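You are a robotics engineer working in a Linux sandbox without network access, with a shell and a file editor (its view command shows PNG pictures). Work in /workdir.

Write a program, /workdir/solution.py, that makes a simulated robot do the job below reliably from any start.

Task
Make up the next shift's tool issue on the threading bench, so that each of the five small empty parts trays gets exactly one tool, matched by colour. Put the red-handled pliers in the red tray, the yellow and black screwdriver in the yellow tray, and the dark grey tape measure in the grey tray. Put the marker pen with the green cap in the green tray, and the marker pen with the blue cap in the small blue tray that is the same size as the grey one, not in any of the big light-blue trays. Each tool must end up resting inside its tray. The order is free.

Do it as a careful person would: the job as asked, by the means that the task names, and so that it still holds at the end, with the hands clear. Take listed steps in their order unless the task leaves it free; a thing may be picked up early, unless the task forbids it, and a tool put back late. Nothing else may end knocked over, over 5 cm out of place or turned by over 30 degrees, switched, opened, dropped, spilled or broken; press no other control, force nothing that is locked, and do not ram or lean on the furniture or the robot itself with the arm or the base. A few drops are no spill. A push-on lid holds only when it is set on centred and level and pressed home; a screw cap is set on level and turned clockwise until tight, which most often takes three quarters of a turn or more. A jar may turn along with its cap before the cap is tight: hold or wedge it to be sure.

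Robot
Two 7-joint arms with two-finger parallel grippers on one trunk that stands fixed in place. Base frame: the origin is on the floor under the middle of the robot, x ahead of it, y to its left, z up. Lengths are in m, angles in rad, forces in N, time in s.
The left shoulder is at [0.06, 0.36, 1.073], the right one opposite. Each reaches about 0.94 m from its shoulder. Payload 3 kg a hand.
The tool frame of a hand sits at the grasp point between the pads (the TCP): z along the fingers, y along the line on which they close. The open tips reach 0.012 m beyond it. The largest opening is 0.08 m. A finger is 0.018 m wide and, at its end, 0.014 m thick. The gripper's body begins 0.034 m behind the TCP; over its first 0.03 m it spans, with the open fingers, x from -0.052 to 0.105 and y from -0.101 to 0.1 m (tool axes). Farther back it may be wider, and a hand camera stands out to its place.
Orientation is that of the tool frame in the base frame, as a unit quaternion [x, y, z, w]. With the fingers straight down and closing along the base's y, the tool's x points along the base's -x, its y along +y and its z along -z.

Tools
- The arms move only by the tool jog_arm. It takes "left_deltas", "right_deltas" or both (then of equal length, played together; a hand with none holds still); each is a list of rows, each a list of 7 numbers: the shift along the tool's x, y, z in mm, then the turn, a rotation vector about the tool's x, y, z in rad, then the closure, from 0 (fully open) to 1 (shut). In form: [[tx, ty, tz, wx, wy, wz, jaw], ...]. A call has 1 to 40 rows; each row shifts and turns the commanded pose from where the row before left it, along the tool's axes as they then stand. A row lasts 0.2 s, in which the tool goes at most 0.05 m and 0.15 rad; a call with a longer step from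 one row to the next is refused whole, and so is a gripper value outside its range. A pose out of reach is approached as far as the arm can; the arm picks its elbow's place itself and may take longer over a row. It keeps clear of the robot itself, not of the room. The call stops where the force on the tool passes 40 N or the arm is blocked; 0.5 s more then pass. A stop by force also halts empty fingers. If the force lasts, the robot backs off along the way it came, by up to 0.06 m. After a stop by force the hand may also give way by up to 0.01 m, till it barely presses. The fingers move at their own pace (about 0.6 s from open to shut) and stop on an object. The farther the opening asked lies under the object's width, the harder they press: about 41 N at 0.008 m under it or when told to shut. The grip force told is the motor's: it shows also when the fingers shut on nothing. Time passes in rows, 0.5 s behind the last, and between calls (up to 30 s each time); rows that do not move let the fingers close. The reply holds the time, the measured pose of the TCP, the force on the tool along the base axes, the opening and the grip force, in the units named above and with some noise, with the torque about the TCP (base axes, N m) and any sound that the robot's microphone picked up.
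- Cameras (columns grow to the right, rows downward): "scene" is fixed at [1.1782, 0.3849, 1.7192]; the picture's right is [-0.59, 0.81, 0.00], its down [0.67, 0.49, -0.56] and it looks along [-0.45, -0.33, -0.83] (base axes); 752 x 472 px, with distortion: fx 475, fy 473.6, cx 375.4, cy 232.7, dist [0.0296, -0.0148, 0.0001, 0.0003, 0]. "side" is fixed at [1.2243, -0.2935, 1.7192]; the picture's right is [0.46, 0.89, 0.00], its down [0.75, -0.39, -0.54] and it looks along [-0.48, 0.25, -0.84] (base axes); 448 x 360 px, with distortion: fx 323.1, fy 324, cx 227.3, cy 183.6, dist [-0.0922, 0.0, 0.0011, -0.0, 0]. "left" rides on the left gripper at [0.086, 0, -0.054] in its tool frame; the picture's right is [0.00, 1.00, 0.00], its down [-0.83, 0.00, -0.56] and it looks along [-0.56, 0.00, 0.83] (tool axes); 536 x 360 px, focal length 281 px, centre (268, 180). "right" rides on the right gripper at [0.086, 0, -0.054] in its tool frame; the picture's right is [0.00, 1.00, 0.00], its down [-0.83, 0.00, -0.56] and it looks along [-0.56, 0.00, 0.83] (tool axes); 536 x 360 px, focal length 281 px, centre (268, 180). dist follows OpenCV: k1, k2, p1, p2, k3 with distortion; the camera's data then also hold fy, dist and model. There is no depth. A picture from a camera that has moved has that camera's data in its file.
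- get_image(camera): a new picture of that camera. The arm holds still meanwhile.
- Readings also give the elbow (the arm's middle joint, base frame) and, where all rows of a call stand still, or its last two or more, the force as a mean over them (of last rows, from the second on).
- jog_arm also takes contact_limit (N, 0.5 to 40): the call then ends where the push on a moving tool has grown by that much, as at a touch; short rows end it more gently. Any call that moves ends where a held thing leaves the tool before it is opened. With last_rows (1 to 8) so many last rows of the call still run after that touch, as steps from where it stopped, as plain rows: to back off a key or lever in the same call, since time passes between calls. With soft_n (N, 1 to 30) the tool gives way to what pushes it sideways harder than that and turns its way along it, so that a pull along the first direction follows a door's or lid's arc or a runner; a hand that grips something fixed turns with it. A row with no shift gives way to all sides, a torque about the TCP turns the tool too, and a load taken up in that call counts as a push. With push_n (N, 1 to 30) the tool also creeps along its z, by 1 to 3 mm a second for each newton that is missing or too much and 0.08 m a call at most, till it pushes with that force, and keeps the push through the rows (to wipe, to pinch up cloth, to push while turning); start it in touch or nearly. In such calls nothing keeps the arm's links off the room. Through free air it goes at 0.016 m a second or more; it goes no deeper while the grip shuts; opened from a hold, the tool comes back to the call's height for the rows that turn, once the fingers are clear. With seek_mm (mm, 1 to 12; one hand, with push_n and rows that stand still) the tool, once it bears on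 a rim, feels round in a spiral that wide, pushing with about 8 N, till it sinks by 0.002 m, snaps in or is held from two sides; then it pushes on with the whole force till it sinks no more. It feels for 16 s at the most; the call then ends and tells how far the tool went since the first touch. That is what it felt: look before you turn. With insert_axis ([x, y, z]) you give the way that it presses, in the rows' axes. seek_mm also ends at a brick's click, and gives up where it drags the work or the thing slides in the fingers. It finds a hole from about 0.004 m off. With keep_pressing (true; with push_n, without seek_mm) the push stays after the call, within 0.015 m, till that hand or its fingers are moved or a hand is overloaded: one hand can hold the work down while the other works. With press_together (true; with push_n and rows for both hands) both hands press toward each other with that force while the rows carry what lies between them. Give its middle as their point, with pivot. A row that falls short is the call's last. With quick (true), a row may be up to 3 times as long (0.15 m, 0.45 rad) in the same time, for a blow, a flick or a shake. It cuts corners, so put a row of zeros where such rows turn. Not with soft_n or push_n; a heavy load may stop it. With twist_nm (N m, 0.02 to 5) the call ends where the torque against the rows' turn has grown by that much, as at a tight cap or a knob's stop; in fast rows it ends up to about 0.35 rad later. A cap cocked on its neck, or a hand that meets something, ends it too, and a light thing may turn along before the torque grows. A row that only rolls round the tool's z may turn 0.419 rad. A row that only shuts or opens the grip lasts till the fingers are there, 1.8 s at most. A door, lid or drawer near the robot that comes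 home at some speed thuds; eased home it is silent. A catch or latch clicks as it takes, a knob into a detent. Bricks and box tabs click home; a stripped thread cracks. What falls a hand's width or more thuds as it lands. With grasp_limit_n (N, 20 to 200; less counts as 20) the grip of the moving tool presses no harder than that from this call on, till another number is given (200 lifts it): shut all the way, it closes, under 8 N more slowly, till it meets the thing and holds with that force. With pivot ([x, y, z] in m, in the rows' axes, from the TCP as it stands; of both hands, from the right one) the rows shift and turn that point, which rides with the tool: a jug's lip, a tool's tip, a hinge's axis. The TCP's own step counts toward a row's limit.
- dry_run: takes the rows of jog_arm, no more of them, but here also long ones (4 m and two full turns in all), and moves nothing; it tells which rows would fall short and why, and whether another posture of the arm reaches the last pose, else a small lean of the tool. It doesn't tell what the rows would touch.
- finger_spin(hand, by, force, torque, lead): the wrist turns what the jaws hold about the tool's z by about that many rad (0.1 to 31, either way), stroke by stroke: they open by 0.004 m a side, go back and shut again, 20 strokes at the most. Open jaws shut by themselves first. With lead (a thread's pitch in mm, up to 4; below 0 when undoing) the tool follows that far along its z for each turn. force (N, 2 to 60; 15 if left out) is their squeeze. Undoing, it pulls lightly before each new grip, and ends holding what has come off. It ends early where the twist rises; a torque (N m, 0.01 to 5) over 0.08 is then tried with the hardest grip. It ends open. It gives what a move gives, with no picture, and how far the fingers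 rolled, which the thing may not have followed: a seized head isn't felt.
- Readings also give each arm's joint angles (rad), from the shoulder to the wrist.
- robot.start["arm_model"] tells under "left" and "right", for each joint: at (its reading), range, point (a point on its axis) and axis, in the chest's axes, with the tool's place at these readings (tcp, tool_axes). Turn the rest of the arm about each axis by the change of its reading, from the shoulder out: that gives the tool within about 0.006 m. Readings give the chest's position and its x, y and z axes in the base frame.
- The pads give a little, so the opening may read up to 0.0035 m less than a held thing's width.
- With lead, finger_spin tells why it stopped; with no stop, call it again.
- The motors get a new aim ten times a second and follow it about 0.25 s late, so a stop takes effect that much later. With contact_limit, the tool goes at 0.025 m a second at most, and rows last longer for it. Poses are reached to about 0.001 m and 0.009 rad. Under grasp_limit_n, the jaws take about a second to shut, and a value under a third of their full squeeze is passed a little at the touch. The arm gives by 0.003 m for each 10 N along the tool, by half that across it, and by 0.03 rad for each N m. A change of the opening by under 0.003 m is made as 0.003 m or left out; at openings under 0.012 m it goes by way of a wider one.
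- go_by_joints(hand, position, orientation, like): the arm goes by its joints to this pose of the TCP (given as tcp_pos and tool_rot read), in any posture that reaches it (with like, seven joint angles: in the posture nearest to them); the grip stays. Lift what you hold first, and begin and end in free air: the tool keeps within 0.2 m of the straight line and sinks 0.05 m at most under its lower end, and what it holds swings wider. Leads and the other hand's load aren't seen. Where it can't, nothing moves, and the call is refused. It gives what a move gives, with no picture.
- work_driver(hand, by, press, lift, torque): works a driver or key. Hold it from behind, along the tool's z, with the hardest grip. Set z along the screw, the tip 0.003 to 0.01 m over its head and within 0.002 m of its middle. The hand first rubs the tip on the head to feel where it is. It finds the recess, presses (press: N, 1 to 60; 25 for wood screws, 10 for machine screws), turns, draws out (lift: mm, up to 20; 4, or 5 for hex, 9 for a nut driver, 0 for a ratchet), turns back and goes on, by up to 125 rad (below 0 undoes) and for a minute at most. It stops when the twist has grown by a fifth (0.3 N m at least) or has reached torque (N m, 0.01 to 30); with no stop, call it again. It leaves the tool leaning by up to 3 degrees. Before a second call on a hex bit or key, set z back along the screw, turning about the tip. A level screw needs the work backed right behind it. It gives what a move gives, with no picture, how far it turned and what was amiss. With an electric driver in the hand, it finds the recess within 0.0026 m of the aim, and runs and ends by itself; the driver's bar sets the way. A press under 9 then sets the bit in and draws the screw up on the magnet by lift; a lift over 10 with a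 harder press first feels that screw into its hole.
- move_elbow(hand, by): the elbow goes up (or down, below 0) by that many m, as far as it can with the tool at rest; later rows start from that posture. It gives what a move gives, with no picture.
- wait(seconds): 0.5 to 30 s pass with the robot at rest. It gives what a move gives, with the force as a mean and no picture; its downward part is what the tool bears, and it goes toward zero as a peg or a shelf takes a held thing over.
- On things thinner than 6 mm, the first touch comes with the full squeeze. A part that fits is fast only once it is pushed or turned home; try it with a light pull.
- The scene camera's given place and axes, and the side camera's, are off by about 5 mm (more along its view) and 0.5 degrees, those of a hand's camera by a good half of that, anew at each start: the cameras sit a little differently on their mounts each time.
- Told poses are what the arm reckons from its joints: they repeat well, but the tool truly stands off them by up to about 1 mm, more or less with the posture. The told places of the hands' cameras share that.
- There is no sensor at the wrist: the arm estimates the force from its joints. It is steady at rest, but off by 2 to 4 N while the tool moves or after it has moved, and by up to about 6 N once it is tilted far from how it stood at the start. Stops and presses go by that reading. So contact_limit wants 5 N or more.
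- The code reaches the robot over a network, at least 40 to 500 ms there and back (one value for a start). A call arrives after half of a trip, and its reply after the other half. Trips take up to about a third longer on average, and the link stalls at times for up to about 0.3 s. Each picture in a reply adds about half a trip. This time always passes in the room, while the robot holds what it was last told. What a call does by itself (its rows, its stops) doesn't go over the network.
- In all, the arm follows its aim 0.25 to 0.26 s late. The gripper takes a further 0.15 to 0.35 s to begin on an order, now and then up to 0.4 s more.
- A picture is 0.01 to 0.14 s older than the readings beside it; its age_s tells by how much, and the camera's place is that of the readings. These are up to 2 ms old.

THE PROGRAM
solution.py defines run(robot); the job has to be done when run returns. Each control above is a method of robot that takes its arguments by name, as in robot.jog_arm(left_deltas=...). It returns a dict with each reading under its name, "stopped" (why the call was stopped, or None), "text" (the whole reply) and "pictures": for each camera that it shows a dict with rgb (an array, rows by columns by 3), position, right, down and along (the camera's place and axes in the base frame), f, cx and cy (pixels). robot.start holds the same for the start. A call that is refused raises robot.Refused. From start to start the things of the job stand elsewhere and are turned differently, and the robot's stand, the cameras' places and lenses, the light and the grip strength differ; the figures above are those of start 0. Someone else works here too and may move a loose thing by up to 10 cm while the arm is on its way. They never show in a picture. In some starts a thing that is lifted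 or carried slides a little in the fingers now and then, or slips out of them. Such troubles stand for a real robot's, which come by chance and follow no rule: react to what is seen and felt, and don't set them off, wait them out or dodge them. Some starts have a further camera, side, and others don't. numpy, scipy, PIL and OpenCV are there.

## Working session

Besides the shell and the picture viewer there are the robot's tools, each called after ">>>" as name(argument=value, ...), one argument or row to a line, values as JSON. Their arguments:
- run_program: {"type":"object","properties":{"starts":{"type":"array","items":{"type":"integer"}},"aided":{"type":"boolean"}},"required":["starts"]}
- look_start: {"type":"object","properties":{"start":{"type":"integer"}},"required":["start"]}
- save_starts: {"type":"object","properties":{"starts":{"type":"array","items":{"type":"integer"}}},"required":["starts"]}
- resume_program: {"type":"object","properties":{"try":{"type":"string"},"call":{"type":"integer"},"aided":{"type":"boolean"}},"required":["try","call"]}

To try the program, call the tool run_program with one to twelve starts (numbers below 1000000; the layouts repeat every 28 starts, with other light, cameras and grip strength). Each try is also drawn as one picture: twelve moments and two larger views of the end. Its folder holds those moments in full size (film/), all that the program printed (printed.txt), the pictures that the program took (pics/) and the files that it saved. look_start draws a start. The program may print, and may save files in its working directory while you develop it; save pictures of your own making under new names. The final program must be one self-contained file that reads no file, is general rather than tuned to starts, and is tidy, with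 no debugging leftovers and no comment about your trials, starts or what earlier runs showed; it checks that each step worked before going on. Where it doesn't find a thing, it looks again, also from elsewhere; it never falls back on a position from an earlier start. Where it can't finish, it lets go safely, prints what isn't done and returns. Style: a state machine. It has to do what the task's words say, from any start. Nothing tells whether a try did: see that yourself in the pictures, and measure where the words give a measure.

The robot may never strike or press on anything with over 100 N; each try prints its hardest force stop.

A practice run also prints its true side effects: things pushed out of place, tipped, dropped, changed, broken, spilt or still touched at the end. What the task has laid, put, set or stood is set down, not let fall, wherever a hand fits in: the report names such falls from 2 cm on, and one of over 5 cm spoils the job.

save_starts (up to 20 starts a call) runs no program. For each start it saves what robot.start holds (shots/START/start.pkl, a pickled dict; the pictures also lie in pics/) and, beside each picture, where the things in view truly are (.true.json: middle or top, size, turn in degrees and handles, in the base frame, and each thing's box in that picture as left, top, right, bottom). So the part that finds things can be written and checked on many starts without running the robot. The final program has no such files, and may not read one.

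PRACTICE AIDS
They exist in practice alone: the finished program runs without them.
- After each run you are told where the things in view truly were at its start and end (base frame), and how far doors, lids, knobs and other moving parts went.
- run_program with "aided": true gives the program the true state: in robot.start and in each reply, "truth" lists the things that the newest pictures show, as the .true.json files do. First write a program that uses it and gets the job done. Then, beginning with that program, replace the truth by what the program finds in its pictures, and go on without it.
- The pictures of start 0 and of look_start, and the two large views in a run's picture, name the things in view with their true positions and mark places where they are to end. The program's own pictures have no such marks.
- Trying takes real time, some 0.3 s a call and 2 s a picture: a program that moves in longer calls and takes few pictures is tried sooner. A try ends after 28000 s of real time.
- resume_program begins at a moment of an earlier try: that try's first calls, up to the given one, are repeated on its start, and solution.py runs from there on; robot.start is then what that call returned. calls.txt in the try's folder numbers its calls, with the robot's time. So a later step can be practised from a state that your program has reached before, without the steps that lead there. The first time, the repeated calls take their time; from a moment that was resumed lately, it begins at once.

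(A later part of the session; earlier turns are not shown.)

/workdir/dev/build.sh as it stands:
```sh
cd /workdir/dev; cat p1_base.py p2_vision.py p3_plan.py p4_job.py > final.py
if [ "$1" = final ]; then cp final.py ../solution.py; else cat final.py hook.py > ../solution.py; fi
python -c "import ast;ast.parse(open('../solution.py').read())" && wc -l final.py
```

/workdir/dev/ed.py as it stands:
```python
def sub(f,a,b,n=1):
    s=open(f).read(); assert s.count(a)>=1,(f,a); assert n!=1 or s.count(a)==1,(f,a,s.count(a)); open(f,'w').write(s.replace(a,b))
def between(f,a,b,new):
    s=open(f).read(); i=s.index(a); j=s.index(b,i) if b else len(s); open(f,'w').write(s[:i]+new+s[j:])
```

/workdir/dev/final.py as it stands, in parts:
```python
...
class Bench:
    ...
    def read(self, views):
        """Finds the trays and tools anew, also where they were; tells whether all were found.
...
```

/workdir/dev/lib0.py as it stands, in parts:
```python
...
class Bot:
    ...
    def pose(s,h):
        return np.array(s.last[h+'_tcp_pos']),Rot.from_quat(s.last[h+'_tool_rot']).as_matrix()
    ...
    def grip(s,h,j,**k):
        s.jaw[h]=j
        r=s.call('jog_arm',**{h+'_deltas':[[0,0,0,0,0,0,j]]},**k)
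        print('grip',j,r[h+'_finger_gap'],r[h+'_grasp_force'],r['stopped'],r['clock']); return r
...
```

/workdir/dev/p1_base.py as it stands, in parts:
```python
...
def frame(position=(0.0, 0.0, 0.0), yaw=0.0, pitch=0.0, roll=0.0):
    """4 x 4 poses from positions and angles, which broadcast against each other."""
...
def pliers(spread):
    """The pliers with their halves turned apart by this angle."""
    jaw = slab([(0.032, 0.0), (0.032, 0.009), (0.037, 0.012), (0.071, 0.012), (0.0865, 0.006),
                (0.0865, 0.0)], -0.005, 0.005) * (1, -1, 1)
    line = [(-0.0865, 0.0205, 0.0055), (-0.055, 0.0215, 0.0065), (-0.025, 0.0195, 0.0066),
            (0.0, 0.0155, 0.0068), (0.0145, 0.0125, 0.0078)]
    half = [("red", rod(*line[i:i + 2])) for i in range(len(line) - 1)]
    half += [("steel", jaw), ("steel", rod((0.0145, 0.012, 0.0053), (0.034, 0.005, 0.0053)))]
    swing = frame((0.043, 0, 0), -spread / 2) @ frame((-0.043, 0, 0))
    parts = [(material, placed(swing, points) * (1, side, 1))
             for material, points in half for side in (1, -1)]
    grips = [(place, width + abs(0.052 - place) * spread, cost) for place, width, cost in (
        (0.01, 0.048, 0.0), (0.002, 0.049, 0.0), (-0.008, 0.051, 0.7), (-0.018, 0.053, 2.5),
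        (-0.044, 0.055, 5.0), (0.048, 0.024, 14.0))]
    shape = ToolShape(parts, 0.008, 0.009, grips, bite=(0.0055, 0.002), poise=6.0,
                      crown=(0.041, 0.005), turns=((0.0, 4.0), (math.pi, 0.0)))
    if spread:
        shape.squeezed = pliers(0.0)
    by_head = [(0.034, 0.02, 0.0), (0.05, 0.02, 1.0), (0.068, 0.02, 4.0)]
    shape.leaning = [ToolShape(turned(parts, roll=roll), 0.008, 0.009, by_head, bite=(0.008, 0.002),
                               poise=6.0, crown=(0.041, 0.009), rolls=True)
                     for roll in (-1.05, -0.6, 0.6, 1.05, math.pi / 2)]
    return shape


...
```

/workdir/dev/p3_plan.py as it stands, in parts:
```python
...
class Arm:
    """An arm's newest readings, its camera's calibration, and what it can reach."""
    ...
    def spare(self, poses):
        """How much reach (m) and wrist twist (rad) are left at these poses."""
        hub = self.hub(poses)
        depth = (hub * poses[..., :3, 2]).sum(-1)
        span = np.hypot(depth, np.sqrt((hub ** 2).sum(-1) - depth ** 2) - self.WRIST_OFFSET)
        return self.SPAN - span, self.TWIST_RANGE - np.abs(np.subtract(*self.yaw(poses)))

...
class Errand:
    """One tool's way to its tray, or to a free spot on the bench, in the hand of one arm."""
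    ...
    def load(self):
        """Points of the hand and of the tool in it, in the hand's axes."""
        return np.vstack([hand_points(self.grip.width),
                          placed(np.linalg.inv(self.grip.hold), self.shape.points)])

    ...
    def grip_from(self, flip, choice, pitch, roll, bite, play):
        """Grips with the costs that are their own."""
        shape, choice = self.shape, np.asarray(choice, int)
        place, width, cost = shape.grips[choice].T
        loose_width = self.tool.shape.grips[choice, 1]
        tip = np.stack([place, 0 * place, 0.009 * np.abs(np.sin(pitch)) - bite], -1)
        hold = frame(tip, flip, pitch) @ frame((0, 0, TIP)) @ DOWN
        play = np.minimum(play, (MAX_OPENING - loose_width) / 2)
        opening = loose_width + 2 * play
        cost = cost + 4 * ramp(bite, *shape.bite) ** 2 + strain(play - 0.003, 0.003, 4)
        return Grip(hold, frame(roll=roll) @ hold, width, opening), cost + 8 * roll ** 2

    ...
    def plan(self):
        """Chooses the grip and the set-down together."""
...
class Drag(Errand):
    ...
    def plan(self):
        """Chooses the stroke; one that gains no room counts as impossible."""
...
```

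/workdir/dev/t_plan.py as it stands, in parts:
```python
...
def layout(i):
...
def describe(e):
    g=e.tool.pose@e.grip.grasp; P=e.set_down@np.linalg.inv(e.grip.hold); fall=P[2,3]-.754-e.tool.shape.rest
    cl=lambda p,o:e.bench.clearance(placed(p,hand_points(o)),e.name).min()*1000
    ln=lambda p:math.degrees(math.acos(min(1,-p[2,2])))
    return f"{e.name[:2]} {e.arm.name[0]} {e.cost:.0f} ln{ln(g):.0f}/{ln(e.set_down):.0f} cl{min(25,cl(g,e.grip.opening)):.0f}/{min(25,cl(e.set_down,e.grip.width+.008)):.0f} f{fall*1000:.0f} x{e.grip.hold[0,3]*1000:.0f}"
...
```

>>> run_program(
  starts=[133,377,311,400,401,402,403,404,405,406,407,408],
  aided=true,
)

```text
start 133: the program ran to its end; ended at 328 s after 159 calls; force stops 0; side effects: none; picture: runs/024_start133/film.png
truly, at the start (base frame, m): pliers middle [0.717, -0.551, 0.758], turned 83.0 degrees; parts tray middle [0.825, -0.342, 0.77], turned -19.0 degrees; cross screwdriver middle [0.64, -0.278, 0.761], turned 74.0 degrees; parts tray middle [0.88, -0.16, 0.77], turned 0.0 degrees; marker pen middle [0.751, -0.115, 0.759], turned 83.0 degrees; parts tray middle [0.835, 0.068, 0.775], turned 175.0 degrees; tape measure middle [0.634, 0.188, 0.783], turned 74.0 degrees; parts tray middle [0.87, 0.233, 0.775], turned 2.0 degrees; marker pen middle [0.697, 0.505, 0.759], turned 87.0 degrees; parts tray middle [0.912, 0.413, 0.775], turned 164.0 degrees
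truly, at the end (base frame, m): pliers middle [0.833, -0.335, 0.762], turned 160.0 degrees; parts tray middle [0.829, -0.343, 0.77], turned -20.0 degrees; cross screwdriver middle [0.881, -0.16, 0.765], turned 1.0 degrees; parts tray middle [0.88, -0.16, 0.77], turned 0.0 degrees; marker pen middle [0.819, 0.072, 0.763], turned -160.0 degrees; parts tray middle [0.835, 0.068, 0.775], turned 175.0 degrees; tape measure middle [0.834, 0.234, 0.787], turned 23.0 degrees; parts tray middle [0.87, 0.233, 0.775], turned 2.0 degrees; marker pen middle [0.902, 0.415, 0.763], turned 20.0 degrees; parts tray middle [0.912, 0.413, 0.775], turned 164.0 degrees; insulating sleeve middle [0.813, -0.75, 0.823], turned -151.0 degrees; insulating sleeve middle [0.868, -0.746, 0.823], turned 115.0 degrees; insulating sleeve middle [0.817, -0.809, 0.823], turned 32.0 degrees
Each tool rests in its tray.
ca | TA ap gr li ca al lo ca al lo re | BL ok | SC ap gr li ca al fi lo re | GR ap gr li ca al fi lo re | PL ap gr li ca al fi lo re | fi 328s real 691s

start 377: the program ran to its end; ended at 281 s after 124 calls; force stops 0; side effects: none; picture: runs/024_start377/film.png
truly, at the start (base frame, m): pliers middle [0.692, -0.291, 0.758], turned -90.0 degrees; parts tray middle [0.836, -0.375, 0.77], turned -84.0 degrees; cross screwdriver middle [0.681, -0.059, 0.761], turned 118.0 degrees; parts tray middle [0.91, -0.148, 0.77], turned 49.0 degrees; marker pen middle [0.674, 0.107, 0.759], turned 43.0 degrees; parts tray middle [0.88, 0.05, 0.775], turned 0.0 degrees; tape measure middle [0.669, 0.238, 0.783], turned -25.0 degrees; parts tray middle [0.88, 0.21, 0.775], turned 0.0 degrees; marker pen middle [0.803, 0.588, 0.759], turned -179.0 degrees; parts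 tray middle [0.769, 0.383, 0.775], turned 176.0 degrees
truly, at the end (base frame, m): pliers middle [0.831, -0.374, 0.762], turned -84.0 degrees; parts tray middle [0.836, -0.375, 0.77], turned -84.0 degrees; cross screwdriver middle [0.917, -0.16, 0.765], turned 31.0 degrees; parts tray middle [0.91, -0.148, 0.77], turned 49.0 degrees; marker pen middle [0.871, 0.048, 0.763], turned -25.0 degrees; parts tray middle [0.88, 0.05, 0.775], turned 0.0 degrees; tape measure middle [0.847, 0.218, 0.787], turned 3.0 degrees; parts tray middle [0.88, 0.21, 0.775], turned 0.0 degrees; marker pen middle [0.768, 0.387, 0.763], turned 148.0 degrees; parts tray middle [0.769, 0.383, 0.775], turned 176.0 degrees; insulating sleeve middle [0.813, -0.7, 0.823], turned -151.0 degrees; insulating sleeve middle [0.868, -0.696, 0.823], turned 115.0 degrees
Each tool rests in its tray.
ca | TA ok | BL ok | GR ok | SC ok | PL ok | fi 281s real 648s

start 311: the program ran to its end; ended at 346 s after 127 calls; force stops 0; side effects: none; picture: runs/024_start311/film.png
truly, at the start (base frame, m): pliers middle [0.806, -0.445, 0.758], turned -153.0 degrees; parts tray middle [0.88, -0.31, 0.77], turned 0.0 degrees; cross screwdriver middle [0.756, 0.039, 0.761], turned -90.0 degrees; parts tray middle [0.88, -0.16, 0.77], turned 0.0 degrees; marker pen middle [0.71, 0.115, 0.759], turned 81.0 degrees; parts tray middle [0.88, 0.0, 0.775], turned 0.0 degrees; tape measure middle [0.633, 0.222, 0.783], turned 118.0 degrees; parts tray middle [0.88, 0.16, 0.775], turned 0.0 degrees; marker pen middle [0.718, 0.278, 0.759], turned -104.0 degrees; parts tray middle [0.932, 0.359, 0.775], turned 77.0 degrees
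truly, at the end (base frame, m): pliers middle [0.882, -0.301, 0.762], turned -180.0 degrees; parts tray middle [0.881, -0.31, 0.77], turned 0.0 degrees; cross screwdriver middle [0.872, -0.17, 0.765], turned -27.0 degrees; parts tray middle [0.88, -0.16, 0.77], turned 0.0 degrees; marker pen middle [0.873, -0.012, 0.763], turned 7.0 degrees; parts tray middle [0.88, 0.0, 0.775], turned 0.0 degrees; tape measure middle [0.846, 0.166, 0.787], turned -179.0 degrees; parts tray middle [0.88, 0.16, 0.775], turned 0.0 degrees; marker pen middle [0.928, 0.338, 0.763], turned 27.0 degrees; parts tray middle [0.932, 0.359, 0.775], turned 77.0 degrees
Each tool rests in its tray.
ca | TA ok | BL ok | PL ok | GR ok | SC ok | fi 346s real 791s

start 400: the program ran to its end; ended at 291 s after 131 calls; force stops 0; side effects: none; picture: runs/024_start400/film.png
truly, at the start (base frame, m): pliers middle [0.674, -0.367, 0.758], turned -48.0 degrees; parts tray middle [0.881, -0.413, 0.77], turned -158.0 degrees; cross screwdriver middle [0.691, -0.127, 0.761], turned 75.0 degrees; parts tray middle [0.886, -0.203, 0.77], turned -38.0 degrees; marker pen middle [0.664, 0.128, 0.759], turned -43.0 degrees; parts tray middle [0.88, 0.0, 0.775], turned 0.0 degrees; tape measure middle [0.668, 0.245, 0.783], turned -83.0 degrees; parts tray middle [0.88, 0.16, 0.775], turned 0.0 degrees; marker pen middle [0.735, 0.377, 0.759], turned -99.0 degrees; parts tray middle [0.881, 0.377, 0.775], turned 109.0 degrees
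truly, at the end (base frame, m): pliers middle [0.88, -0.406, 0.762], turned -158.0 degrees; parts tray middle [0.881, -0.413, 0.77], turned -158.0 degrees; cross screwdriver middle [0.892, -0.192, 0.765], turned -20.0 degrees; parts tray middle [0.886, -0.203, 0.77], turned -38.0 degrees; marker pen middle [0.878, 0.002, 0.763], turned -12.0 degrees; parts tray middle [0.88, 0.0, 0.775], turned 0.0 degrees; tape measure middle [0.843, 0.167, 0.787], turned 0.0 degrees; parts tray middle [0.88, 0.16, 0.775], turned 0.0 degrees; marker pen middle [0.863, 0.377, 0.763], turned -65.0 degrees; parts tray middle [0.881, 0.377, 0.775], turned 109.0 degrees
Each tool rests in its tray.
ca | TA ap gr li ca al lo ca al lo re | BL ok | GR ok | SC ok | PL ok | fi 291s real 637s

start 401: the program ran to its end; ended at 336 s after 125 calls; force stops 0; side effects: none; picture: runs/024_start401/film.png
truly, at the start (base frame, m): pliers middle [0.711, -0.515, 0.758], turned 44.0 degrees; parts tray middle [0.908, -0.402, 0.77], turned -116.0 degrees; cross screwdriver middle [0.682, -0.206, 0.761], turned -18.0 degrees; parts tray middle [0.88, -0.16, 0.77], turned 0.0 degrees; marker pen middle [0.717, 0.198, 0.759], turned -100.0 degrees; parts tray middle [0.88, 0.0, 0.775], turned 0.0 degrees; tape measure middle [0.662, 0.172, 0.783], turned -85.0 degrees; parts tray middle [0.88, 0.16, 0.775], turned 0.0 degrees; marker pen middle [0.639, 0.421, 0.759], turned -71.0 degrees; parts tray middle [0.804, 0.397, 0.775], turned 77.0 degrees
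truly, at the end (base frame, m): pliers middle [0.924, -0.409, 0.762], turned 67.0 degrees; parts tray middle [0.908, -0.402, 0.77], turned -116.0 degrees; cross screwdriver middle [0.878, -0.165, 0.765], turned -3.0 degrees; parts tray middle [0.88, -0.16, 0.77], turned 0.0 degrees; marker pen middle [0.866, 0.008, 0.763], turned -12.0 degrees; parts tray middle [0.88, 0.0, 0.775], turned 0.0 degrees; tape measure middle [0.847, 0.163, 0.787], turned 1.0 degrees; parts tray middle [0.88, 0.16, 0.775], turned 0.0 degrees; marker pen middle [0.801, 0.398, 0.763], turned -76.0 degrees; parts tray middle [0.804, 0.397, 0.775], turned 77.0 degrees
Each tool rests in its tray.
ca | TA ok | BL ok | SC ok | GR ok | PL ok | fi 334s real 698s

start 402: the program ran to its end; ended at 431 s after 173 calls; force stops 0; side effects: none; picture: runs/024_start402/film.png
truly, at the start (base frame, m): pliers middle [0.656, -0.475, 0.758], turned 89.0 degrees; parts tray middle [0.838, -0.395, 0.77], turned -175.0 degrees; cross screwdriver middle [0.627, -0.279, 0.761], turned -88.0 degrees; parts tray middle [0.868, -0.178, 0.77], turned 159.0 degrees; marker pen middle [0.684, 0.014, 0.759], turned 59.0 degrees; parts tray middle [0.88, 0.0, 0.775], turned 0.0 degrees; tape measure middle [0.656, 0.224, 0.783], turned -3.0 degrees; parts tray middle [0.915, 0.154, 0.775], turned 179.0 degrees; marker pen middle [0.775, 0.469, 0.759], turned 177.0 degrees; parts tray middle [0.88, 0.32, 0.775], turned 0.0 degrees
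truly, at the end (base frame, m): pliers middle [0.839, -0.384, 0.762], turned 162.0 degrees; parts tray middle [0.838, -0.395, 0.77], turned -175.0 degrees; cross screwdriver middle [0.867, -0.18, 0.765], turned -21.0 degrees; parts tray middle [0.868, -0.178, 0.77], turned 159.0 degrees; marker pen middle [0.869, -0.001, 0.763], turned 22.0 degrees; parts tray middle [0.88, 0.0, 0.775], turned 0.0 degrees; tape measure middle [0.878, 0.165, 0.787], turned -1.0 degrees; parts tray middle [0.915, 0.154, 0.775], turned 179.0 degrees; marker pen middle [0.876, 0.335, 0.763], turned 179.0 degrees; parts tray middle [0.88, 0.32, 0.775], turned 0.0 degrees
Each tool rests in its tray.
ca | TA ok | BL ok | GR ok | SC ap gr li re | PL ap gr li re | SC ok | PL ap gr li re | PL ok | fi 430s real 989s

start 403: the program ran to its end; ended at 367 s after 156 calls; force stops 0; side effects: none; picture: runs/024_start403/film.png
truly, at the start (base frame, m): pliers middle [0.667, -0.43, 0.758], turned -79.0 degrees; parts tray middle [0.91, -0.424, 0.77], turned 2.0 degrees; cross screwdriver middle [0.654, -0.185, 0.761], turned -128.0 degrees; parts tray middle [0.833, -0.253, 0.77], turned -5.0 degrees; marker pen middle [0.663, 0.004, 0.759], turned 5.0 degrees; parts tray middle [0.88, -0.05, 0.775], turned 0.0 degrees; tape measure middle [0.686, 0.078, 0.783], turned -106.0 degrees; parts tray middle [0.88, 0.11, 0.775], turned 0.0 degrees; marker pen middle [0.665, 0.237, 0.759], turned 119.0 degrees; parts tray middle [0.924, 0.28, 0.775], turned -5.0 degrees
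truly, at the end (base frame, m): pliers middle [0.911, -0.416, 0.762], turned -178.0 degrees; parts tray middle [0.91, -0.424, 0.77], turned 2.0 degrees; cross screwdriver middle [0.834, -0.262, 0.765], turned -25.0 degrees; parts tray middle [0.833, -0.253, 0.77], turned -5.0 degrees; marker pen middle [0.871, -0.049, 0.763], turned 24.0 degrees; parts tray middle [0.88, -0.05, 0.775], turned 0.0 degrees; tape measure middle [0.836, 0.119, 0.787], turned -1.0 degrees; parts tray middle [0.88, 0.11, 0.775], turned 0.0 degrees; marker pen middle [0.922, 0.29, 0.763], turned 176.0 degrees; parts tray middle [0.924, 0.28, 0.775], turned -5.0 degrees
Each tool rests in its tray.
ca | TA ok | BL ok | GR ok | SC ap gr | PL ap gr li ca re | SC ok | PL ok | fi 367s real 939s

start 404: the program ran to its end; ended at 336 s after 153 calls; force stops 0; side effects: none; picture: runs/024_start404/film.png
truly, at the start (base frame, m): pliers middle [0.702, -0.385, 0.758], turned -54.0 degrees; parts tray middle [0.923, -0.39, 0.77], turned 166.0 degrees; cross screwdriver middle [0.67, -0.198, 0.761], turned 103.0 degrees; parts tray middle [0.88, -0.16, 0.77], turned 0.0 degrees; marker pen middle [0.672, -0.069, 0.759], turned -18.0 degrees; parts tray middle [0.88, 0.0, 0.775], turned 0.0 degrees; tape measure middle [0.712, 0.128, 0.783], turned -32.0 degrees; parts tray middle [0.88, 0.16, 0.775], turned 0.0 degrees; marker pen middle [0.739, 0.338, 0.759], turned -98.0 degrees; parts tray middle [0.918, 0.367, 0.775], turned -116.0 degrees
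truly, at the end (base frame, m): pliers middle [0.927, -0.381, 0.762], turned 165.0 degrees; parts tray middle [0.923, -0.39, 0.77], turned 166.0 degrees; cross screwdriver middle [0.877, -0.147, 0.765], turned 21.0 degrees; parts tray middle [0.88, -0.16, 0.77], turned 0.0 degrees; marker pen middle [0.868, 0.001, 0.763], turned -19.0 degrees; parts tray middle [0.88, 0.0, 0.775], turned 0.0 degrees; tape measure middle [0.845, 0.166, 0.787], turned 0.0 degrees; parts tray middle [0.88, 0.16, 0.775], turned 0.0 degrees; marker pen middle [0.902, 0.351, 0.763], turned 29.0 degrees; parts tray middle [0.918, 0.367, 0.775], turned -116.0 degrees
Each tool rests in its tray.
ca | TA ap gr li re | BL ap gr | GR ok | SC ok | PL ok | TA ok | BL ok | fi 336s real 790s

start 405: the program ran to its end; ended at 318 s after 124 calls; force stops 0; side effects: none; picture: runs/024_start405/film.png
truly, at the start (base frame, m): pliers middle [0.692, -0.291, 0.758], turned -90.0 degrees; parts tray middle [0.836, -0.375, 0.77], turned -84.0 degrees; cross screwdriver middle [0.681, -0.059, 0.761], turned 118.0 degrees; parts tray middle [0.91, -0.148, 0.77], turned 49.0 degrees; marker pen middle [0.674, 0.107, 0.759], turned 43.0 degrees; parts tray middle [0.88, 0.05, 0.775], turned 0.0 degrees; tape measure middle [0.669, 0.238, 0.783], turned -25.0 degrees; parts tray middle [0.88, 0.21, 0.775], turned 0.0 degrees; marker pen middle [0.803, 0.588, 0.759], turned -179.0 degrees; parts tray middle [0.769, 0.383, 0.775], turned 176.0 degrees
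truly, at the end (base frame, m): pliers middle [0.833, -0.374, 0.762], turned -85.0 degrees; parts tray middle [0.836, -0.375, 0.77], turned -84.0 degrees; cross screwdriver middle [0.919, -0.159, 0.765], turned 31.0 degrees; parts tray middle [0.91, -0.148, 0.77], turned 49.0 degrees; marker pen middle [0.87, 0.046, 0.763], turned -26.0 degrees; parts tray middle [0.88, 0.05, 0.775], turned 0.0 degrees; tape measure middle [0.847, 0.215, 0.787], turned 0.0 degrees; parts tray middle [0.88, 0.21, 0.775], turned 0.0 degrees; marker pen middle [0.771, 0.384, 0.763], turned 148.0 degrees; parts tray middle [0.769, 0.383, 0.775], turned 176.0 degrees; insulating sleeve middle [0.813, -0.7, 0.823], turned -151.0 degrees; insulating sleeve middle [0.868, -0.696, 0.823], turned 115.0 degrees
Each tool rests in its tray.
ca | TA ok | BL ok | GR ok | SC ok | PL ok | fi 317s real 674s

start 406: the program ran to its end; ended at 264 s after 125 calls; force stops 0; side effects: none; picture: runs/024_start406/film.png
truly, at the start (base frame, m): pliers middle [0.67, -0.444, 0.758], turned -59.0 degrees; parts tray middle [0.838, -0.348, 0.77], turned -111.0 degrees; cross screwdriver middle [0.626, -0.042, 0.761], turned 94.0 degrees; parts tray middle [0.88, -0.16, 0.77], turned 0.0 degrees; marker pen middle [0.705, -0.185, 0.759], turned 156.0 degrees; parts tray middle [0.88, 0.0, 0.775], turned 0.0 degrees; tape measure middle [0.66, 0.265, 0.783], turned 113.0 degrees; parts tray middle [0.88, 0.16, 0.775], turned 0.0 degrees; marker pen middle [0.836, 0.499, 0.759], turned 75.0 degrees; parts tray middle [0.88, 0.32, 0.775], turned 0.0 degrees
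truly, at the end (base frame, m): pliers middle [0.831, -0.345, 0.762], turned -112.0 degrees; parts tray middle [0.838, -0.348, 0.77], turned -111.0 degrees; cross screwdriver middle [0.877, -0.17, 0.765], turned -9.0 degrees; parts tray middle [0.88, -0.16, 0.77], turned 0.0 degrees; marker pen middle [0.878, 0.011, 0.763], turned 173.0 degrees; parts tray middle [0.88, 0.0, 0.775], turned 0.0 degrees; tape measure middle [0.844, 0.169, 0.787], turned -179.0 degrees; parts tray middle [0.88, 0.16, 0.775], turned 0.0 degrees; marker pen middle [0.865, 0.326, 0.763], turned 33.0 degrees; parts tray middle [0.88, 0.32, 0.775], turned 0.0 degrees
Each tool rests in its tray.
ca | TA ok | BL ok | GR ok | SC ok | PL ok | fi 264s real 603s

start 407: the program ran to its end; ended at 837 s after 344 calls; force stops 0; side effects: pliers was let fall 5 cm into its place; picture: runs/024_start407/film.png
truly, at the start (base frame, m): pliers middle [0.693, -0.422, 0.758], turned -62.0 degrees; parts tray middle [0.951, -0.388, 0.77], turned 105.0 degrees; cross screwdriver middle [0.687, -0.189, 0.761], turned -157.0 degrees; parts tray middle [0.88, -0.16, 0.77], turned 0.0 degrees; marker pen middle [0.703, -0.055, 0.759], turned 6.0 degrees; parts tray middle [0.88, 0.0, 0.775], turned 0.0 degrees; tape measure middle [0.664, 0.146, 0.783], turned -157.0 degrees; parts tray middle [0.88, 0.16, 0.775], turned 0.0 degrees; marker pen middle [0.722, 0.306, 0.759], turned -80.0 degrees; parts tray middle [0.894, 0.411, 0.775], turned 173.0 degrees
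truly, at the end (base frame, m): pliers middle [0.844, -0.289, 0.758], turned 124.0 degrees; parts tray middle [0.973, -0.39, 0.77], turned 90.0 degrees; cross screwdriver middle [0.878, -0.176, 0.765], turned -16.0 degrees; parts tray middle [0.88, -0.16, 0.77], turned 0.0 degrees; marker pen middle [0.87, -0.003, 0.763], turned 21.0 degrees; parts tray middle [0.88, 0.0, 0.775], turned 0.0 degrees; tape measure middle [0.845, 0.165, 0.787], turned -180.0 degrees; parts tray middle [0.88, 0.16, 0.775], turned 0.0 degrees; marker pen middle [0.874, 0.41, 0.763], turned -148.0 degrees; parts tray middle [0.894, 0.411, 0.775], turned 173.0 degrees
Not done: pliers not seen resting in the red tray.
ca | TA ok | BL ok | GR ok | SC ok | PL ap gr | PL ap gr li re | PL ap gr li re | PL ap gr li ca re | PL~ ok | PL ap gr li ca re | PL ap gr li ca re | PL ap gr li ca re | PL ap gr li ca re | PL ap gr li ca re | PL ap gr li ca re | PL ap gr li ca re | PL ap gr li ca re | PL ap gr li ca re | fi 836s real 2341s

start 408: the program ran to its end; ended at 280 s after 123 calls; force stops 0; side effects: none; picture: runs/024_start408/film.png
truly, at the start (base frame, m): pliers middle [0.769, -0.497, 0.758], turned 138.0 degrees; parts tray middle [0.88, -0.31, 0.77], turned 0.0 degrees; cross screwdriver middle [0.641, -0.282, 0.761], turned -89.0 degrees; parts tray middle [0.88, -0.16, 0.77], turned 0.0 degrees; marker pen middle [0.642, -0.1, 0.759], turned 104.0 degrees; parts tray middle [0.88, 0.0, 0.775], turned 0.0 degrees; tape measure middle [0.651, 0.156, 0.783], turned -75.0 degrees; parts tray middle [0.88, 0.16, 0.775], turned 0.0 degrees; marker pen middle [0.749, 0.336, 0.759], turned 80.0 degrees; parts tray middle [0.88, 0.32, 0.775], turned 0.0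 degrees
truly, at the end (base frame, m): pliers middle [0.882, -0.301, 0.762], turned -180.0 degrees; parts tray middle [0.881, -0.31, 0.77], turned 0.0 degrees; cross screwdriver middle [0.878, -0.172, 0.765], turned -22.0 degrees; parts tray middle [0.88, -0.16, 0.77], turned 0.0 degrees; marker pen middle [0.878, -0.015, 0.764], turned -175.0 degrees; parts tray middle [0.88, 0.0, 0.775], turned 0.0 degrees; tape measure middle [0.843, 0.169, 0.787], turned 1.0 degrees; parts tray middle [0.88, 0.16, 0.775], turned 0.0 degrees; marker pen middle [0.88, 0.331, 0.763], turned 19.0 degrees; parts tray middle [0.88, 0.32, 0.775], turned 0.0 degrees
Each tool rests in its tray.
ca | TA ok | BL ok | GR ok | SC ok | PL ok | fi 279s real 615s
```

```bash
cd /workdir; cut -c1-400 runs/024_start407/trace.txt | sed -n '38,120p' | sed -E 's/(ye|gr|bl|..\*) 0\.[89][^|]*\| //g' | cut -c1-170; cd dev; python d9.py 024_start407 p
```

```text
[102 227s] SURVEY>CHOOSE re 0.951,-0.387,105 0.75/0.99 | pl 0.700,-0.419,-62 0.64/1.00 | ta* 0.846,0.166,-180 0.59/0.98 q 0.01 0.16
[102 227s] CHOOSE>APPROACH pliers right cost 28.8 spot None at -0.049 lean 24/29 open 0.071
[104 241s] APPROACH>GRASP 0.700,-0.419,-62 0.67/1.00 d [-0.3  0.3  0.3]
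[110 255s] GRASP>SURVEY gap 0.0706 F 0.2 off [-0.3 -0.1 87. ] bias [0. 0. 0.] moved 0
[116 261s] SURVEY>CHOOSE re 0.951,-0.387,105 0.76/0.99 | pl4 0.695,-0.480,0 0.61/0.98 | ta* 0.846,0.166,1 0.59/0.99 q -0.04 -0.03
[116 261s] CHOOSE>APPROACH pliers right cost 33.8 spot None at 0.015 lean 23/29 open 0.079
[118 278s] APPROACH>GRASP 0.693,-0.480,1 0.63/0.95 d [-1.3 -0.3  0.5]
[123 289s] GRASP>LIFT gap 0.0459 F 25.9 off [0.1 0.1 2. ] bias [-2.1 -0.6 -0.3] moved 2
STOP 124 stopped in row 7 (right hand): the held thing left the tool; the commanded pose is now the measured one
[124 292s] LIFT>RELEASE 
[126 294s] RELEASE>SURVEY 
[132 300s] SURVEY>CHOOSE re 0.951,-0.387,105 0.74/0.99 | pl 0.715,-0.480,1 0.62/1.00 | ta* 0.846,0.166,-180 0.59/0.99 q -0.08 -0.33
[132 300s] CHOOSE>APPROACH pliers right cost 33.8 spot None at 0.014 lean 20/29 open 0.066
[134 312s] APPROACH>GRASP 0.715,-0.480,1 0.67/0.99 d [ 0.  -0.1  0.4]
[139 323s] GRASP>LIFT gap 0.0465 F 26.4 off [ 0.4 -0.   0.5] bias [-6.6 -1.2 -0.2] moved 1
STOP 140 stopped in row 6 (right hand): the held thing left the tool; the commanded pose is now the measured one
[140 325s] LIFT>RELEASE 
[142 328s] RELEASE>SURVEY 
[149 336s] SURVEY>CHOOSE re 0.950,-0.387,105 0.75/0.99 | pl 0.721,-0.473,-1 0.62/1.00 | ta* 0.846,0.166,0 0.59/0.99 q -0.11 -0.32
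[149 336s] CHOOSE>APPROACH pliers right cost 33.5 spot None at 0.050 lean 10/27 open 0.052
[151 347s] APPROACH>GRASP 0.721,-0.473,-1 0.67/1.00 d [ 0.6 -0.2  0.3]
[156 358s] GRASP>LIFT gap 0.0234 F 25.7 off [-0.9 -0.5 -0.1] bias [-2.1 -2.2 -2.5] moved 0
[157 361s] LIFT>CARRY 
STOP 158 stopped in row 29 (right hand): the held thing left the tool; the commanded pose is now the measured one
[158 367s] CARRY>RELEASE gap 0.0000
[159 369s] RELEASE>SURVEY 
[166 379s] SURVEY>CHOOSE re 0.972,-0.389,91 0.76/1.00 | pl 0.833,-0.414,-132 0.62/1.00 | ta* 0.846,0.166,0 0.59/0.99 q -0.14 -0.37
[166 379s] CHOOSE>APPROACH pliers right cost 1.3 spot -0.12958877065598862 at 0.012 lean 9/8 open 0.076
[168 394s] APPROACH>GRASP 0.833,-0.414,-132 0.65/0.99 d [-0.3 -0.2 -0.1]
[173 406s] GRASP>LIFT gap 0.0475 F 25.9 off [ 0.2 -0.3 -0.3] bias [-1.6 -0.8 -0.4] moved 0
[174 409s] LIFT>CARRY 
[175 412s] CARRY>ALIGN gap 0.0475
[176 412s] ALIGN>LOWER hold [-0.6  0.2 -0.2 -0.5  0.5  0. ] tray 0.972,-0.389,91 0.76/1.00 d [0. 0.] fall -2
[179 421s] LOWER>RELEASE off [-0.1  0.4  0.1] 
[181 424s] RELEASE>SURVEY 
[188 432s] SURVEY>CHOOSE re 0.971,-0.389,91 0.78/0.99 | pl 0.700,-0.281,-87 0.63/1.00 | ta* 0.847,0.166,0 0.59/0.99 q -0.16 -0.34
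[188 432s] CHOOSE>APPROACH pliers right cost 40.8 spot None at 0.052 lean 21/33 open 0.052
[190 449s] APPROACH>GRASP 0.700,-0.282,-87 0.67/0.99 d [ 0.3 -0.4  0.3]
[195 460s] GRASP>LIFT gap 0.0238 F 26.0 off [ 0.1  0.4 -0.4] bias [-6.5 -2.1 -1.2] moved 0
[196 463s] LIFT>CARRY 
STOP 197 stopped in row 22 (right hand): the held thing left the tool; the commanded pose is now the measured one
[197 468s] CARRY>RELEASE gap 0.0000
[198 469s] RELEASE>SURVEY 
[205 480s] SURVEY>CHOOSE re 0.970,-0.389,92 0.79/0.99 | pl 0.814,-0.322,-167 0.63/1.00 | ta* 0.846,0.166,0 0.58/0.99 q -0.18 -0.40
[205 480s] CHOOSE>APPROACH pliers right cost 39.0 spot None at 0.052 lean 19/34 open 0.052
[207 496s] APPROACH>GRASP 0.815,-0.322,-168 0.65/0.99 d [-0.4  0.  -0.1]
[212 507s] GRASP>LIFT gap 0.0234 F 26.3 off [-0.1  0.7 -0.5] bias [-3.6 -1.5 -1.2] moved 1
[213 510s] LIFT>CARRY 
STOP 214 stopped in row 9 (right hand): the held thing left the tool; the commanded pose is now the measured one
[214 512s] CARRY>RELEASE gap 0.0000
[216 514s] RELEASE>SURVEY 
[223 526s] SURVEY>CHOOSE re 0.971,-0.389,91 0.74/0.99 | pl 0.816,-0.322,169 0.62/1.00 | ta* 0.846,0.166,-180 0.59/0.99 q -0.21 -0.37
[223 526s] CHOOSE>APPROACH pliers right cost 43.6 spot None at 0.050 lean 9/32 open 0.037
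[225 542s] APPROACH>GRASP 0.816,-0.322,169 0.63/1.00 d [ 0.2 -0.2 -0. ]
[230 552s] GRASP>LIFT gap 0.0234 F 25.4 off [ 0.1 -0.5  0.7] bias [-2.3 -2.6 -2.8] moved 1
[231 555s] LIFT>CARRY 
STOP 232 stopped in row 9 (right hand): the held thing left the tool; the commanded pose is now the measured one
[232 557s] CARRY>RELEASE gap 0.0000
[234 559s] RELEASE>SURVEY 
[241 571s] SURVEY>CHOOSE re 0.969,-0.389,92 0.80/0.99 | pl 0.823,-0.306,147 0.62/0.99 | ta* 0.847,0.166,-180 0.59/0.99 q -0.21 -0.31
[241 571s] CHOOSE>APPROACH pliers right cost 43.4 spot None at 0.049 lean 7/34 open 0.051
[243 588s] APPROACH>GRASP 0.823,-0.306,146 0.64/1.00 d [ 0.1 -0.  -0.6]
[248 599s] GRASP>LIFT gap 0.0234 F 26.4 off [ 0.  -0.1  0.2] bias [-2.3 -2.7 -2.8] moved 0
[249 602s] LIFT>CARRY 
STOP 250 stopped in row 12 (right hand): the held thing left the tool; the commanded pose is now the measured one
[250 605s] CARRY>RELEASE gap 0.0000
[251 606s] RELEASE>SURVEY 
[257 614s] SURVEY>CHOOSE re 0.970,-0.389,92 0.79/0.99 | pl 0.815,-0.341,-170 0.62/1.00 | ta* 0.846,0.166,-180 0.59/0.99 q -0.23 -0.45
[257 614s] CHOOSE>APPROACH pliers right cost 39.3 spot None at 0.052 lean 18/33 open 0.049
[259 630s] APPROACH>GRASP 0.814,-0.341,-170 0.63/0.99 d [ 1.4 -0.1 -0.2]
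[264 640s] GRASP>LIFT gap 0.0238 F 26.0 off [-0.1 -0.6  0.1] bias [-8.5 -1.5 -0.4] moved 0
[265 643s] LIFT>CARRY 
STOP 266 stopped in row 9 (right hand): the held thing left the tool; the commanded pose is now the measured one
[266 646s] CARRY>RELEASE gap 0.0000
[268 648s] RELEASE>SURVEY 
[275 659s] SURVEY>CHOOSE re 0.970,-0.389,92 0.79/0.99 | pl 0.817,-0.342,164 0.62/1.00 | ta* 0.847,0.166,-180 0.59/0.99 q -0.24 -0.57
[275 659s] CHOOSE>APPROACH pliers right cost 42.8 spot None at 0.049 lean 7/34 open 0.049
[277 675s] APPROACH>GRASP 0.816,-0.342,164 0.63/0.99 d [ 0.3 -0.1 -0.1]
[282 686s] GRASP>LIFT gap 0.0234 F 26.0 off [-0.   0.5  0.4] bias [-2.2 -3.  -3.5] moved 0
[283 689s] LIFT>CARRY 
STOP 284 stopped in row 11 (right hand): the held thing left the tool; the commanded pose is now the measured one
[284 692s] CARRY>RELEASE gap 0.0000
[285 693s] RELEASE>SURVEY 
== 024_start407
  pliers 
     [102] 28.8 GRA ->([0.692,-0.498,0.758],13.0,1)seen([0.695,-0.48,0.758],0.61,0.98) 
     [116] 33.8 LIF ->([0.714,-0.487,0.758],1.0,1)seen([0.715,-0.48,0.758],0.62,1.0) 
     [132] 33.8 LIF ->([0.719,-0.481,0.758],-1.0,1)seen([0.721,-0.473,0.758],0.62,1.0) 
     [149] 33.5 CAR ->([0.828,-0.409,0.758],-133.0,1)seen([0.833,-0.414,0.758],0.62,1.0) 
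     [166] 1.3 RELAY LOW ->([0.693,-0.28,0.758],-87.0,1)seen([0.7,-0.281,0.758],0.63,1.0) 
     [188] 40.8 CAR ->([0.815,-0.315,0.758],-168.0,1)seen([0.814,-0.322,0.758],0.63,1.0) 
     [205] 39.0 CAR ->([0.819,-0.315,0.758],169.0,1)seen([0.816,-0.322,0.758],0.62,1.0) 
     [223] 43.6 CAR ->([0.829,-0.3,0.758],146.0,1)seen([0.823,-0.306,0.758],0.62,0.99)
```

View /workdir/runs/024_start407/film.png

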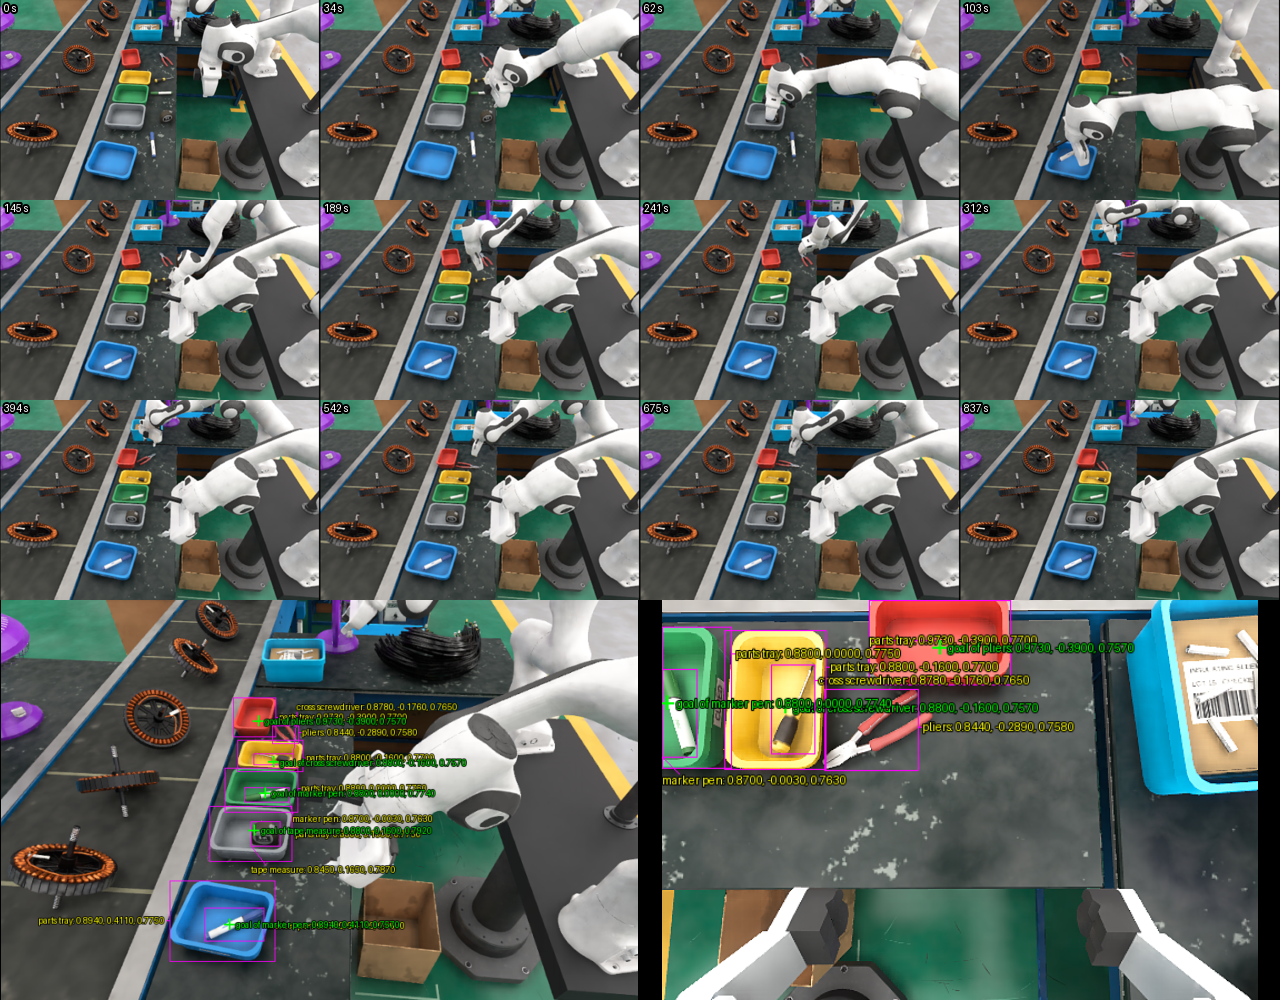

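```bash
cd /workdir/dev; cat > d17.py <<'E'
import glob,re
rows=[]
for d in sorted(glob.glob('/workdir/runs/0[012]*')):
    try: T=open(d+'/trace.txt').read().split('\n')
    except: continue
    cur=None
    for i,l in enumerate(T):
        if 'CHOOSE>APPROACH' in l: m=re.search(r'APPROACH (\w\w).* (left|right) cost (\S+) .* at (\S+) lean (\d+)',l); cur=m and m.groups()
        if 'GRASP>LIFT' in l and cur and cur[0]=='pl':
            r=' '.join(T[i+1:]).split('RELEASE>')[0]; g=re.search(r'gap (\S+) F (\S+)',l).groups()
            res='held' if 'DROPPED' in r else 'ok' if 'LOWER>RELEASE' in r else 'SLIP'+('L' if 'LIFT>RELEASE' in r else 'C')
            rows.append((float(g[0]),cur[3],cur[4],g[1],res))
import collections
B=collections.defaultdict(list)
for g,at,lean,F,res in sorted(rows): B[round(g*1000*2)/2].append(f"{res}" + (f"({at},{lean})" if res[0]=='S' or g>.048 else ''))
for k,v in B.items(): print(k,dict(collections.Counter(v)))
E
python d17.py; cat t_plan.py
```

```text
23.0 {'SLIPL(0.050,7)': 1}
23.5 {'SLIPC(0.049,7)': 2, 'SLIPC(0.050,10)': 1, 'SLIPC(0.050,9)': 1, 'SLIPC(0.052,18)': 1, 'SLIPC(0.052,19)': 1}
24.0 {'SLIPC(0.051,13)': 1, 'SLIPC(0.052,18)': 1, 'SLIPC(0.052,20)': 1, 'SLIPC(0.052,21)': 1}
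25.0 {'SLIPC(0.054,25)': 1}
45.5 {'SLIPC(0.016,28)': 1}
46.0 {'SLIPL(0.015,23)': 1, 'SLIPL(0.016,30)': 2, 'SLIPL(0.014,22)': 1, 'SLIPL(0.016,28)': 1, 'held': 1}
46.5 {'SLIPL(0.014,20)': 1, 'ok': 2, 'SLIPC(0.014,18)': 1}
47.0 {'ok': 7, 'SLIPC(0.015,23)': 1, 'held': 4, 'SLIPL(0.007,12)': 1}
47.5 {'SLIPL(0.009,4)': 1, 'ok': 21, 'SLIPL(0.011,4)': 1, 'held': 7, 'SLIPL(0.010,1)': 1, 'SLIPC(0.011,3)': 1, 'SLIPL(0.009,5)': 1}
48.0 {'ok(0.004,8)': 1, 'ok(-0.000,11)': 1, 'ok(-0.001,15)': 1, 'SLIPL(-0.003,26)': 1}
48.5 {'ok(-0.003,25)': 1, 'SLIPL(0.001,3)': 1, 'held(-0.002,20)': 1, 'ok(-0.002,21)': 1, 'held(-0.002,22)': 1}
49.5 {'ok(-0.011,2)': 1}
50.0 {'ok(-0.008,1)': 1, 'ok(-0.008,2)': 1}
54.0 {'ok(-0.039,15)': 1, 'held(-0.050,30)': 1}
54.5 {'SLIPC(-0.012,6)': 1}
import os,pickle,glob,sys,time,json
exec(open('p1_base.py').read()+open('p2_vision.py').read()+open('p3_plan.py').read())
np.set_printoptions(precision=3,suppress=True,linewidth=160)
def layout(i):
    T={}
    for f in glob.glob(f'../shots/{i}/pics/*.true.json'):
        for t in json.load(open(f))['things']: T[(t['name'],round(t['centre'][0],2),round(t['centre'][1],2))]=t
    T=sorted(T.values(),key=lambda t:t['centre'][1]); b=Bench(); b.ends=(-.625,.63)
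    tr=[t for t in T if t['name']=='parts tray']
    if len(tr)!=5: return None
    ty=[t['centre'][1] for t in tr if t['centre'][0]==.88 and t['yaw']==0]
    sh=[d for d in (0,-.05,.05) if all(min(abs(y-d-n) for n in(-.31,-.16,0,.16,.32))<.002 for y in ty)][0]
    b.ends=(-.625+sh,.63+sh)
    for (n,s),t in zip(TRAYS.items(),tr): b.trays[n]=Thing(s,frame((*t['centre'][:2],.75),math.radians(t['yaw'])))
    mk=['green marker','blue marker']
    for t in T:
        n={'pliers':'pliers','cross screwdriver':'screwdriver','tape measure':'tape measure'}.get(t['name']) or (t['name']=='marker pen' and mk.pop(0))
        if n:
            s=TOOLS[n][0]; b.tools[n]=Thing(s,frame((*t['centre'][:2],.75+s.rest),math.radians(t['yaw']))@frame((0,.0075*(n=='pliers'),0)))
    return b
def describe(e):
    g=e.tool.pose@e.grip.grasp; P=e.set_down@np.linalg.inv(e.grip.hold); fall=P[2,3]-.754-e.tool.shape.rest
    cl=lambda p,o:e.bench.clearance(placed(p,hand_points(o)),e.name).min()*1000
    ln=lambda p:math.degrees(math.acos(min(1,-p[2,2])))
    return f"{e.name[:2]} {e.arm.name[0]} {e.cost:.0f} ln{ln(g):.0f}/{ln(e.set_down):.0f} cl{min(25,cl(g,e.grip.opening)):.0f}/{min(25,cl(e.set_down,e.grip.width+.008)):.0f} f{fall*1000:.0f} x{e.grip.hold[0,3]*1000:.0f}"
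if __name__=='__main__':
  for i in map(int,sys.argv[1:]) if sys.argv[1:] else range(28):
    b=layout(i)
    if not b or len(b.tools)<5: print(i,'incomplete'); continue
    st=pickle.load(open(f'../shots/{i}/start.pkl','rb')); arms=[Arm('left',1,st),Arm('right',-1,st)]
    t=time.time(); out=[]; todo=list(TOOLS) if not os.environ.get('ONLY') else [os.environ['ONLY']]; n=0
    while todo:
        es=[]
        for name in todo:
            for a in arms:
                if max(np.linalg.norm((x.pose[:3,3]-a.shoulder)[:2]) for x in(b.tools[name],b.trays[TRAY_OF[name]]))<.98: es.append(Errand(b,name,a).plan()); n+=1
            if es and min(e.cost for e in es)<30: break
        if not es: out.append('NONE'); break
        e=min(es,key=lambda e:e.cost); out.append(describe(e)); todo.remove(e.name)
        b.tools[e.name]=Thing(e.tool.shape,e.set_down@np.linalg.inv(e.grip.hold))
    print(i,' |'.join(out),f'{(time.time()-t)/n:.1f}s',flush=True)
```

```bash
cd /workdir/dev; python - <<'E'
from ed import *
sub('p1_base.py','''        (0.01, 0.048, 0.0), (0.002, 0.049, 0.0), (-0.008, 0.051, 0.7), (-0.018, 0.053, 2.5),
        (-0.044, 0.055, 5.0), (0.048, 0.024, 14.0))]''','''        (0.005, 0.048, 0.0), (-0.002, 0.049, 0.3), (-0.01, 0.051, 1.0), (-0.02, 0.053, 2.5),
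        (-0.044, 0.055, 5.0))]''')
sub('p1_base.py','width + abs(0.052 - place) * spread','width + (0.052 - place) * spread')
sub('p3_plan.py','''        tip = np.stack([place, 0 * place, 0.009 * np.abs(np.sin(pitch)) - bite], -1)
''','''        dip = 0.009 * np.sin(pitch)     # a leaning finger bears with its lower corner
        tip = np.stack([place - dip * math.cos(flip), 0 * place, np.abs(dip) - bite], -1)
''')
E
sh build.sh; cat > d18.py <<'E'
import sys; sys.argv=sys.argv[:1]; src=open('t_plan.py').read().split("if __name__")[0]; exec(src)
for i in (15,24,9,11,12):
    st=pickle.load(open(f'../shots/{i}/start.pkl','rb')); a=Arm('right',-1,st)
    for dx,dyaw in ((0.02,0),(0,0),(-.02,0),(-.035,0),(-.035,.35),(-.035,-.35)) if i in(15,24) else ((0,0),):
        b=layout(i); t=b.trays['red tray']; t.pose=frame((dx,0,0))@t.pose@frame(yaw=dyaw); e=Errand(b,'pliers',a).plan()
        P=e.set_down@np.linalg.inv(e.grip.hold)
        print(i,t.pose[:2,3],dyaw,describe(e),'roll',round(math.degrees(math.asin(P[2,1]))),'pitch',round(math.degrees(math.asin(P[2,0]))),'spare',np.round(a.spare(e.set_down),3),st['chest position'])
E
OMP_NUM_THREADS=1 python d18.py
```

```text
1522 final.py
15 [ 0.971 -0.388] 0 pl r 40 ln19/34 cl25/3 f32 x-45 roll 33 pitch -11 spare [0.001 1.614] [-0.0001, 0.0001, 1.0731]
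15 [ 0.951 -0.388] 0 pl r 28 ln31/28 cl25/5 f27 x-46 roll 21 pitch -11 spare [0.002 1.416] [-0.0001, 0.0001, 1.0731]
15 [ 0.931 -0.388] 0 pl r 21 ln30/29 cl25/4 f22 x-12 roll 16 pitch -6 spare [0.004 1.255] [-0.0001, 0.0001, 1.0731]
15 [ 0.916 -0.388] 0 pl r 15 ln27/28 cl25/6 f16 x-3 roll 11 pitch -1 spare [0.006 1.205] [-0.0001, 0.0001, 1.0731]
15 [ 0.916 -0.388] 0.35 pl r 11 ln23/30 cl25/7 f14 x4 roll 3 pitch 8 spare [0.009 0.891] [-0.0001, 0.0001, 1.0731]
15 [ 0.916 -0.388] -0.35 pl r 17 ln20/23 cl25/6 f21 x4 roll 20 pitch -8 spare [0.003 1.599] [-0.0001, 0.0001, 1.0731]
24 [ 0.958 -0.389] 0 pl r 37 ln24/32 cl25/3 f34 x6 roll -25 pitch 4 spare [0.    0.658] [0.0002, 0.0, 1.0728]
24 [ 0.938 -0.389] 0 pl r 26 ln16/33 cl25/4 f28 x-9 roll -17 pitch -12 spare [0.006 0.742] [0.0002, 0.0, 1.0728]
24 [ 0.918 -0.389] 0 pl r 18 ln3/25 cl24/5 f21 x5 roll 25 pitch 5 spare [0.004 1.694] [0.0002, 0.0, 1.0728]
24 [ 0.903 -0.389] 0 pl r 13 ln12/22 cl8/7 f15 x4 roll 13 pitch 6 spare [0.008 1.31 ] [0.0002, 0.0, 1.0728]
24 [ 0.903 -0.389] 0.35 pl r 11 ln23/22 cl25/6 f13 x6 roll -12 pitch 3 spare [0.009 0.638] [0.0002, 0.0, 1.0728]
24 [ 0.903 -0.389] -0.35 pl r 13 ln16/19 cl12/6 f18 x6 roll 17 pitch 6 spare [0.008 1.984] [0.0002, 0.0, 1.0728]
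9 [ 0.908 -0.402] 0 pl r 18 ln13/26 cl25/6 f19 x4 roll -17 pitch 7 spare [0.009 2.104] [-0.0002, 0.0001, 1.0729]
11 [ 0.91  -0.424] 0 pl r 8 ln21/22 cl25/8 f9 x6 roll 0 pitch -1 spare [0.015 1.937] [0.0002, -0.0002, 1.0729]
12 [ 0.923 -0.39 ] 0 pl r 10 ln21/27 cl25/6 f9 x-3 roll 1 pitch 6 spare [0.011 0.487] [-0.0, -0.0001, 1.073]
```

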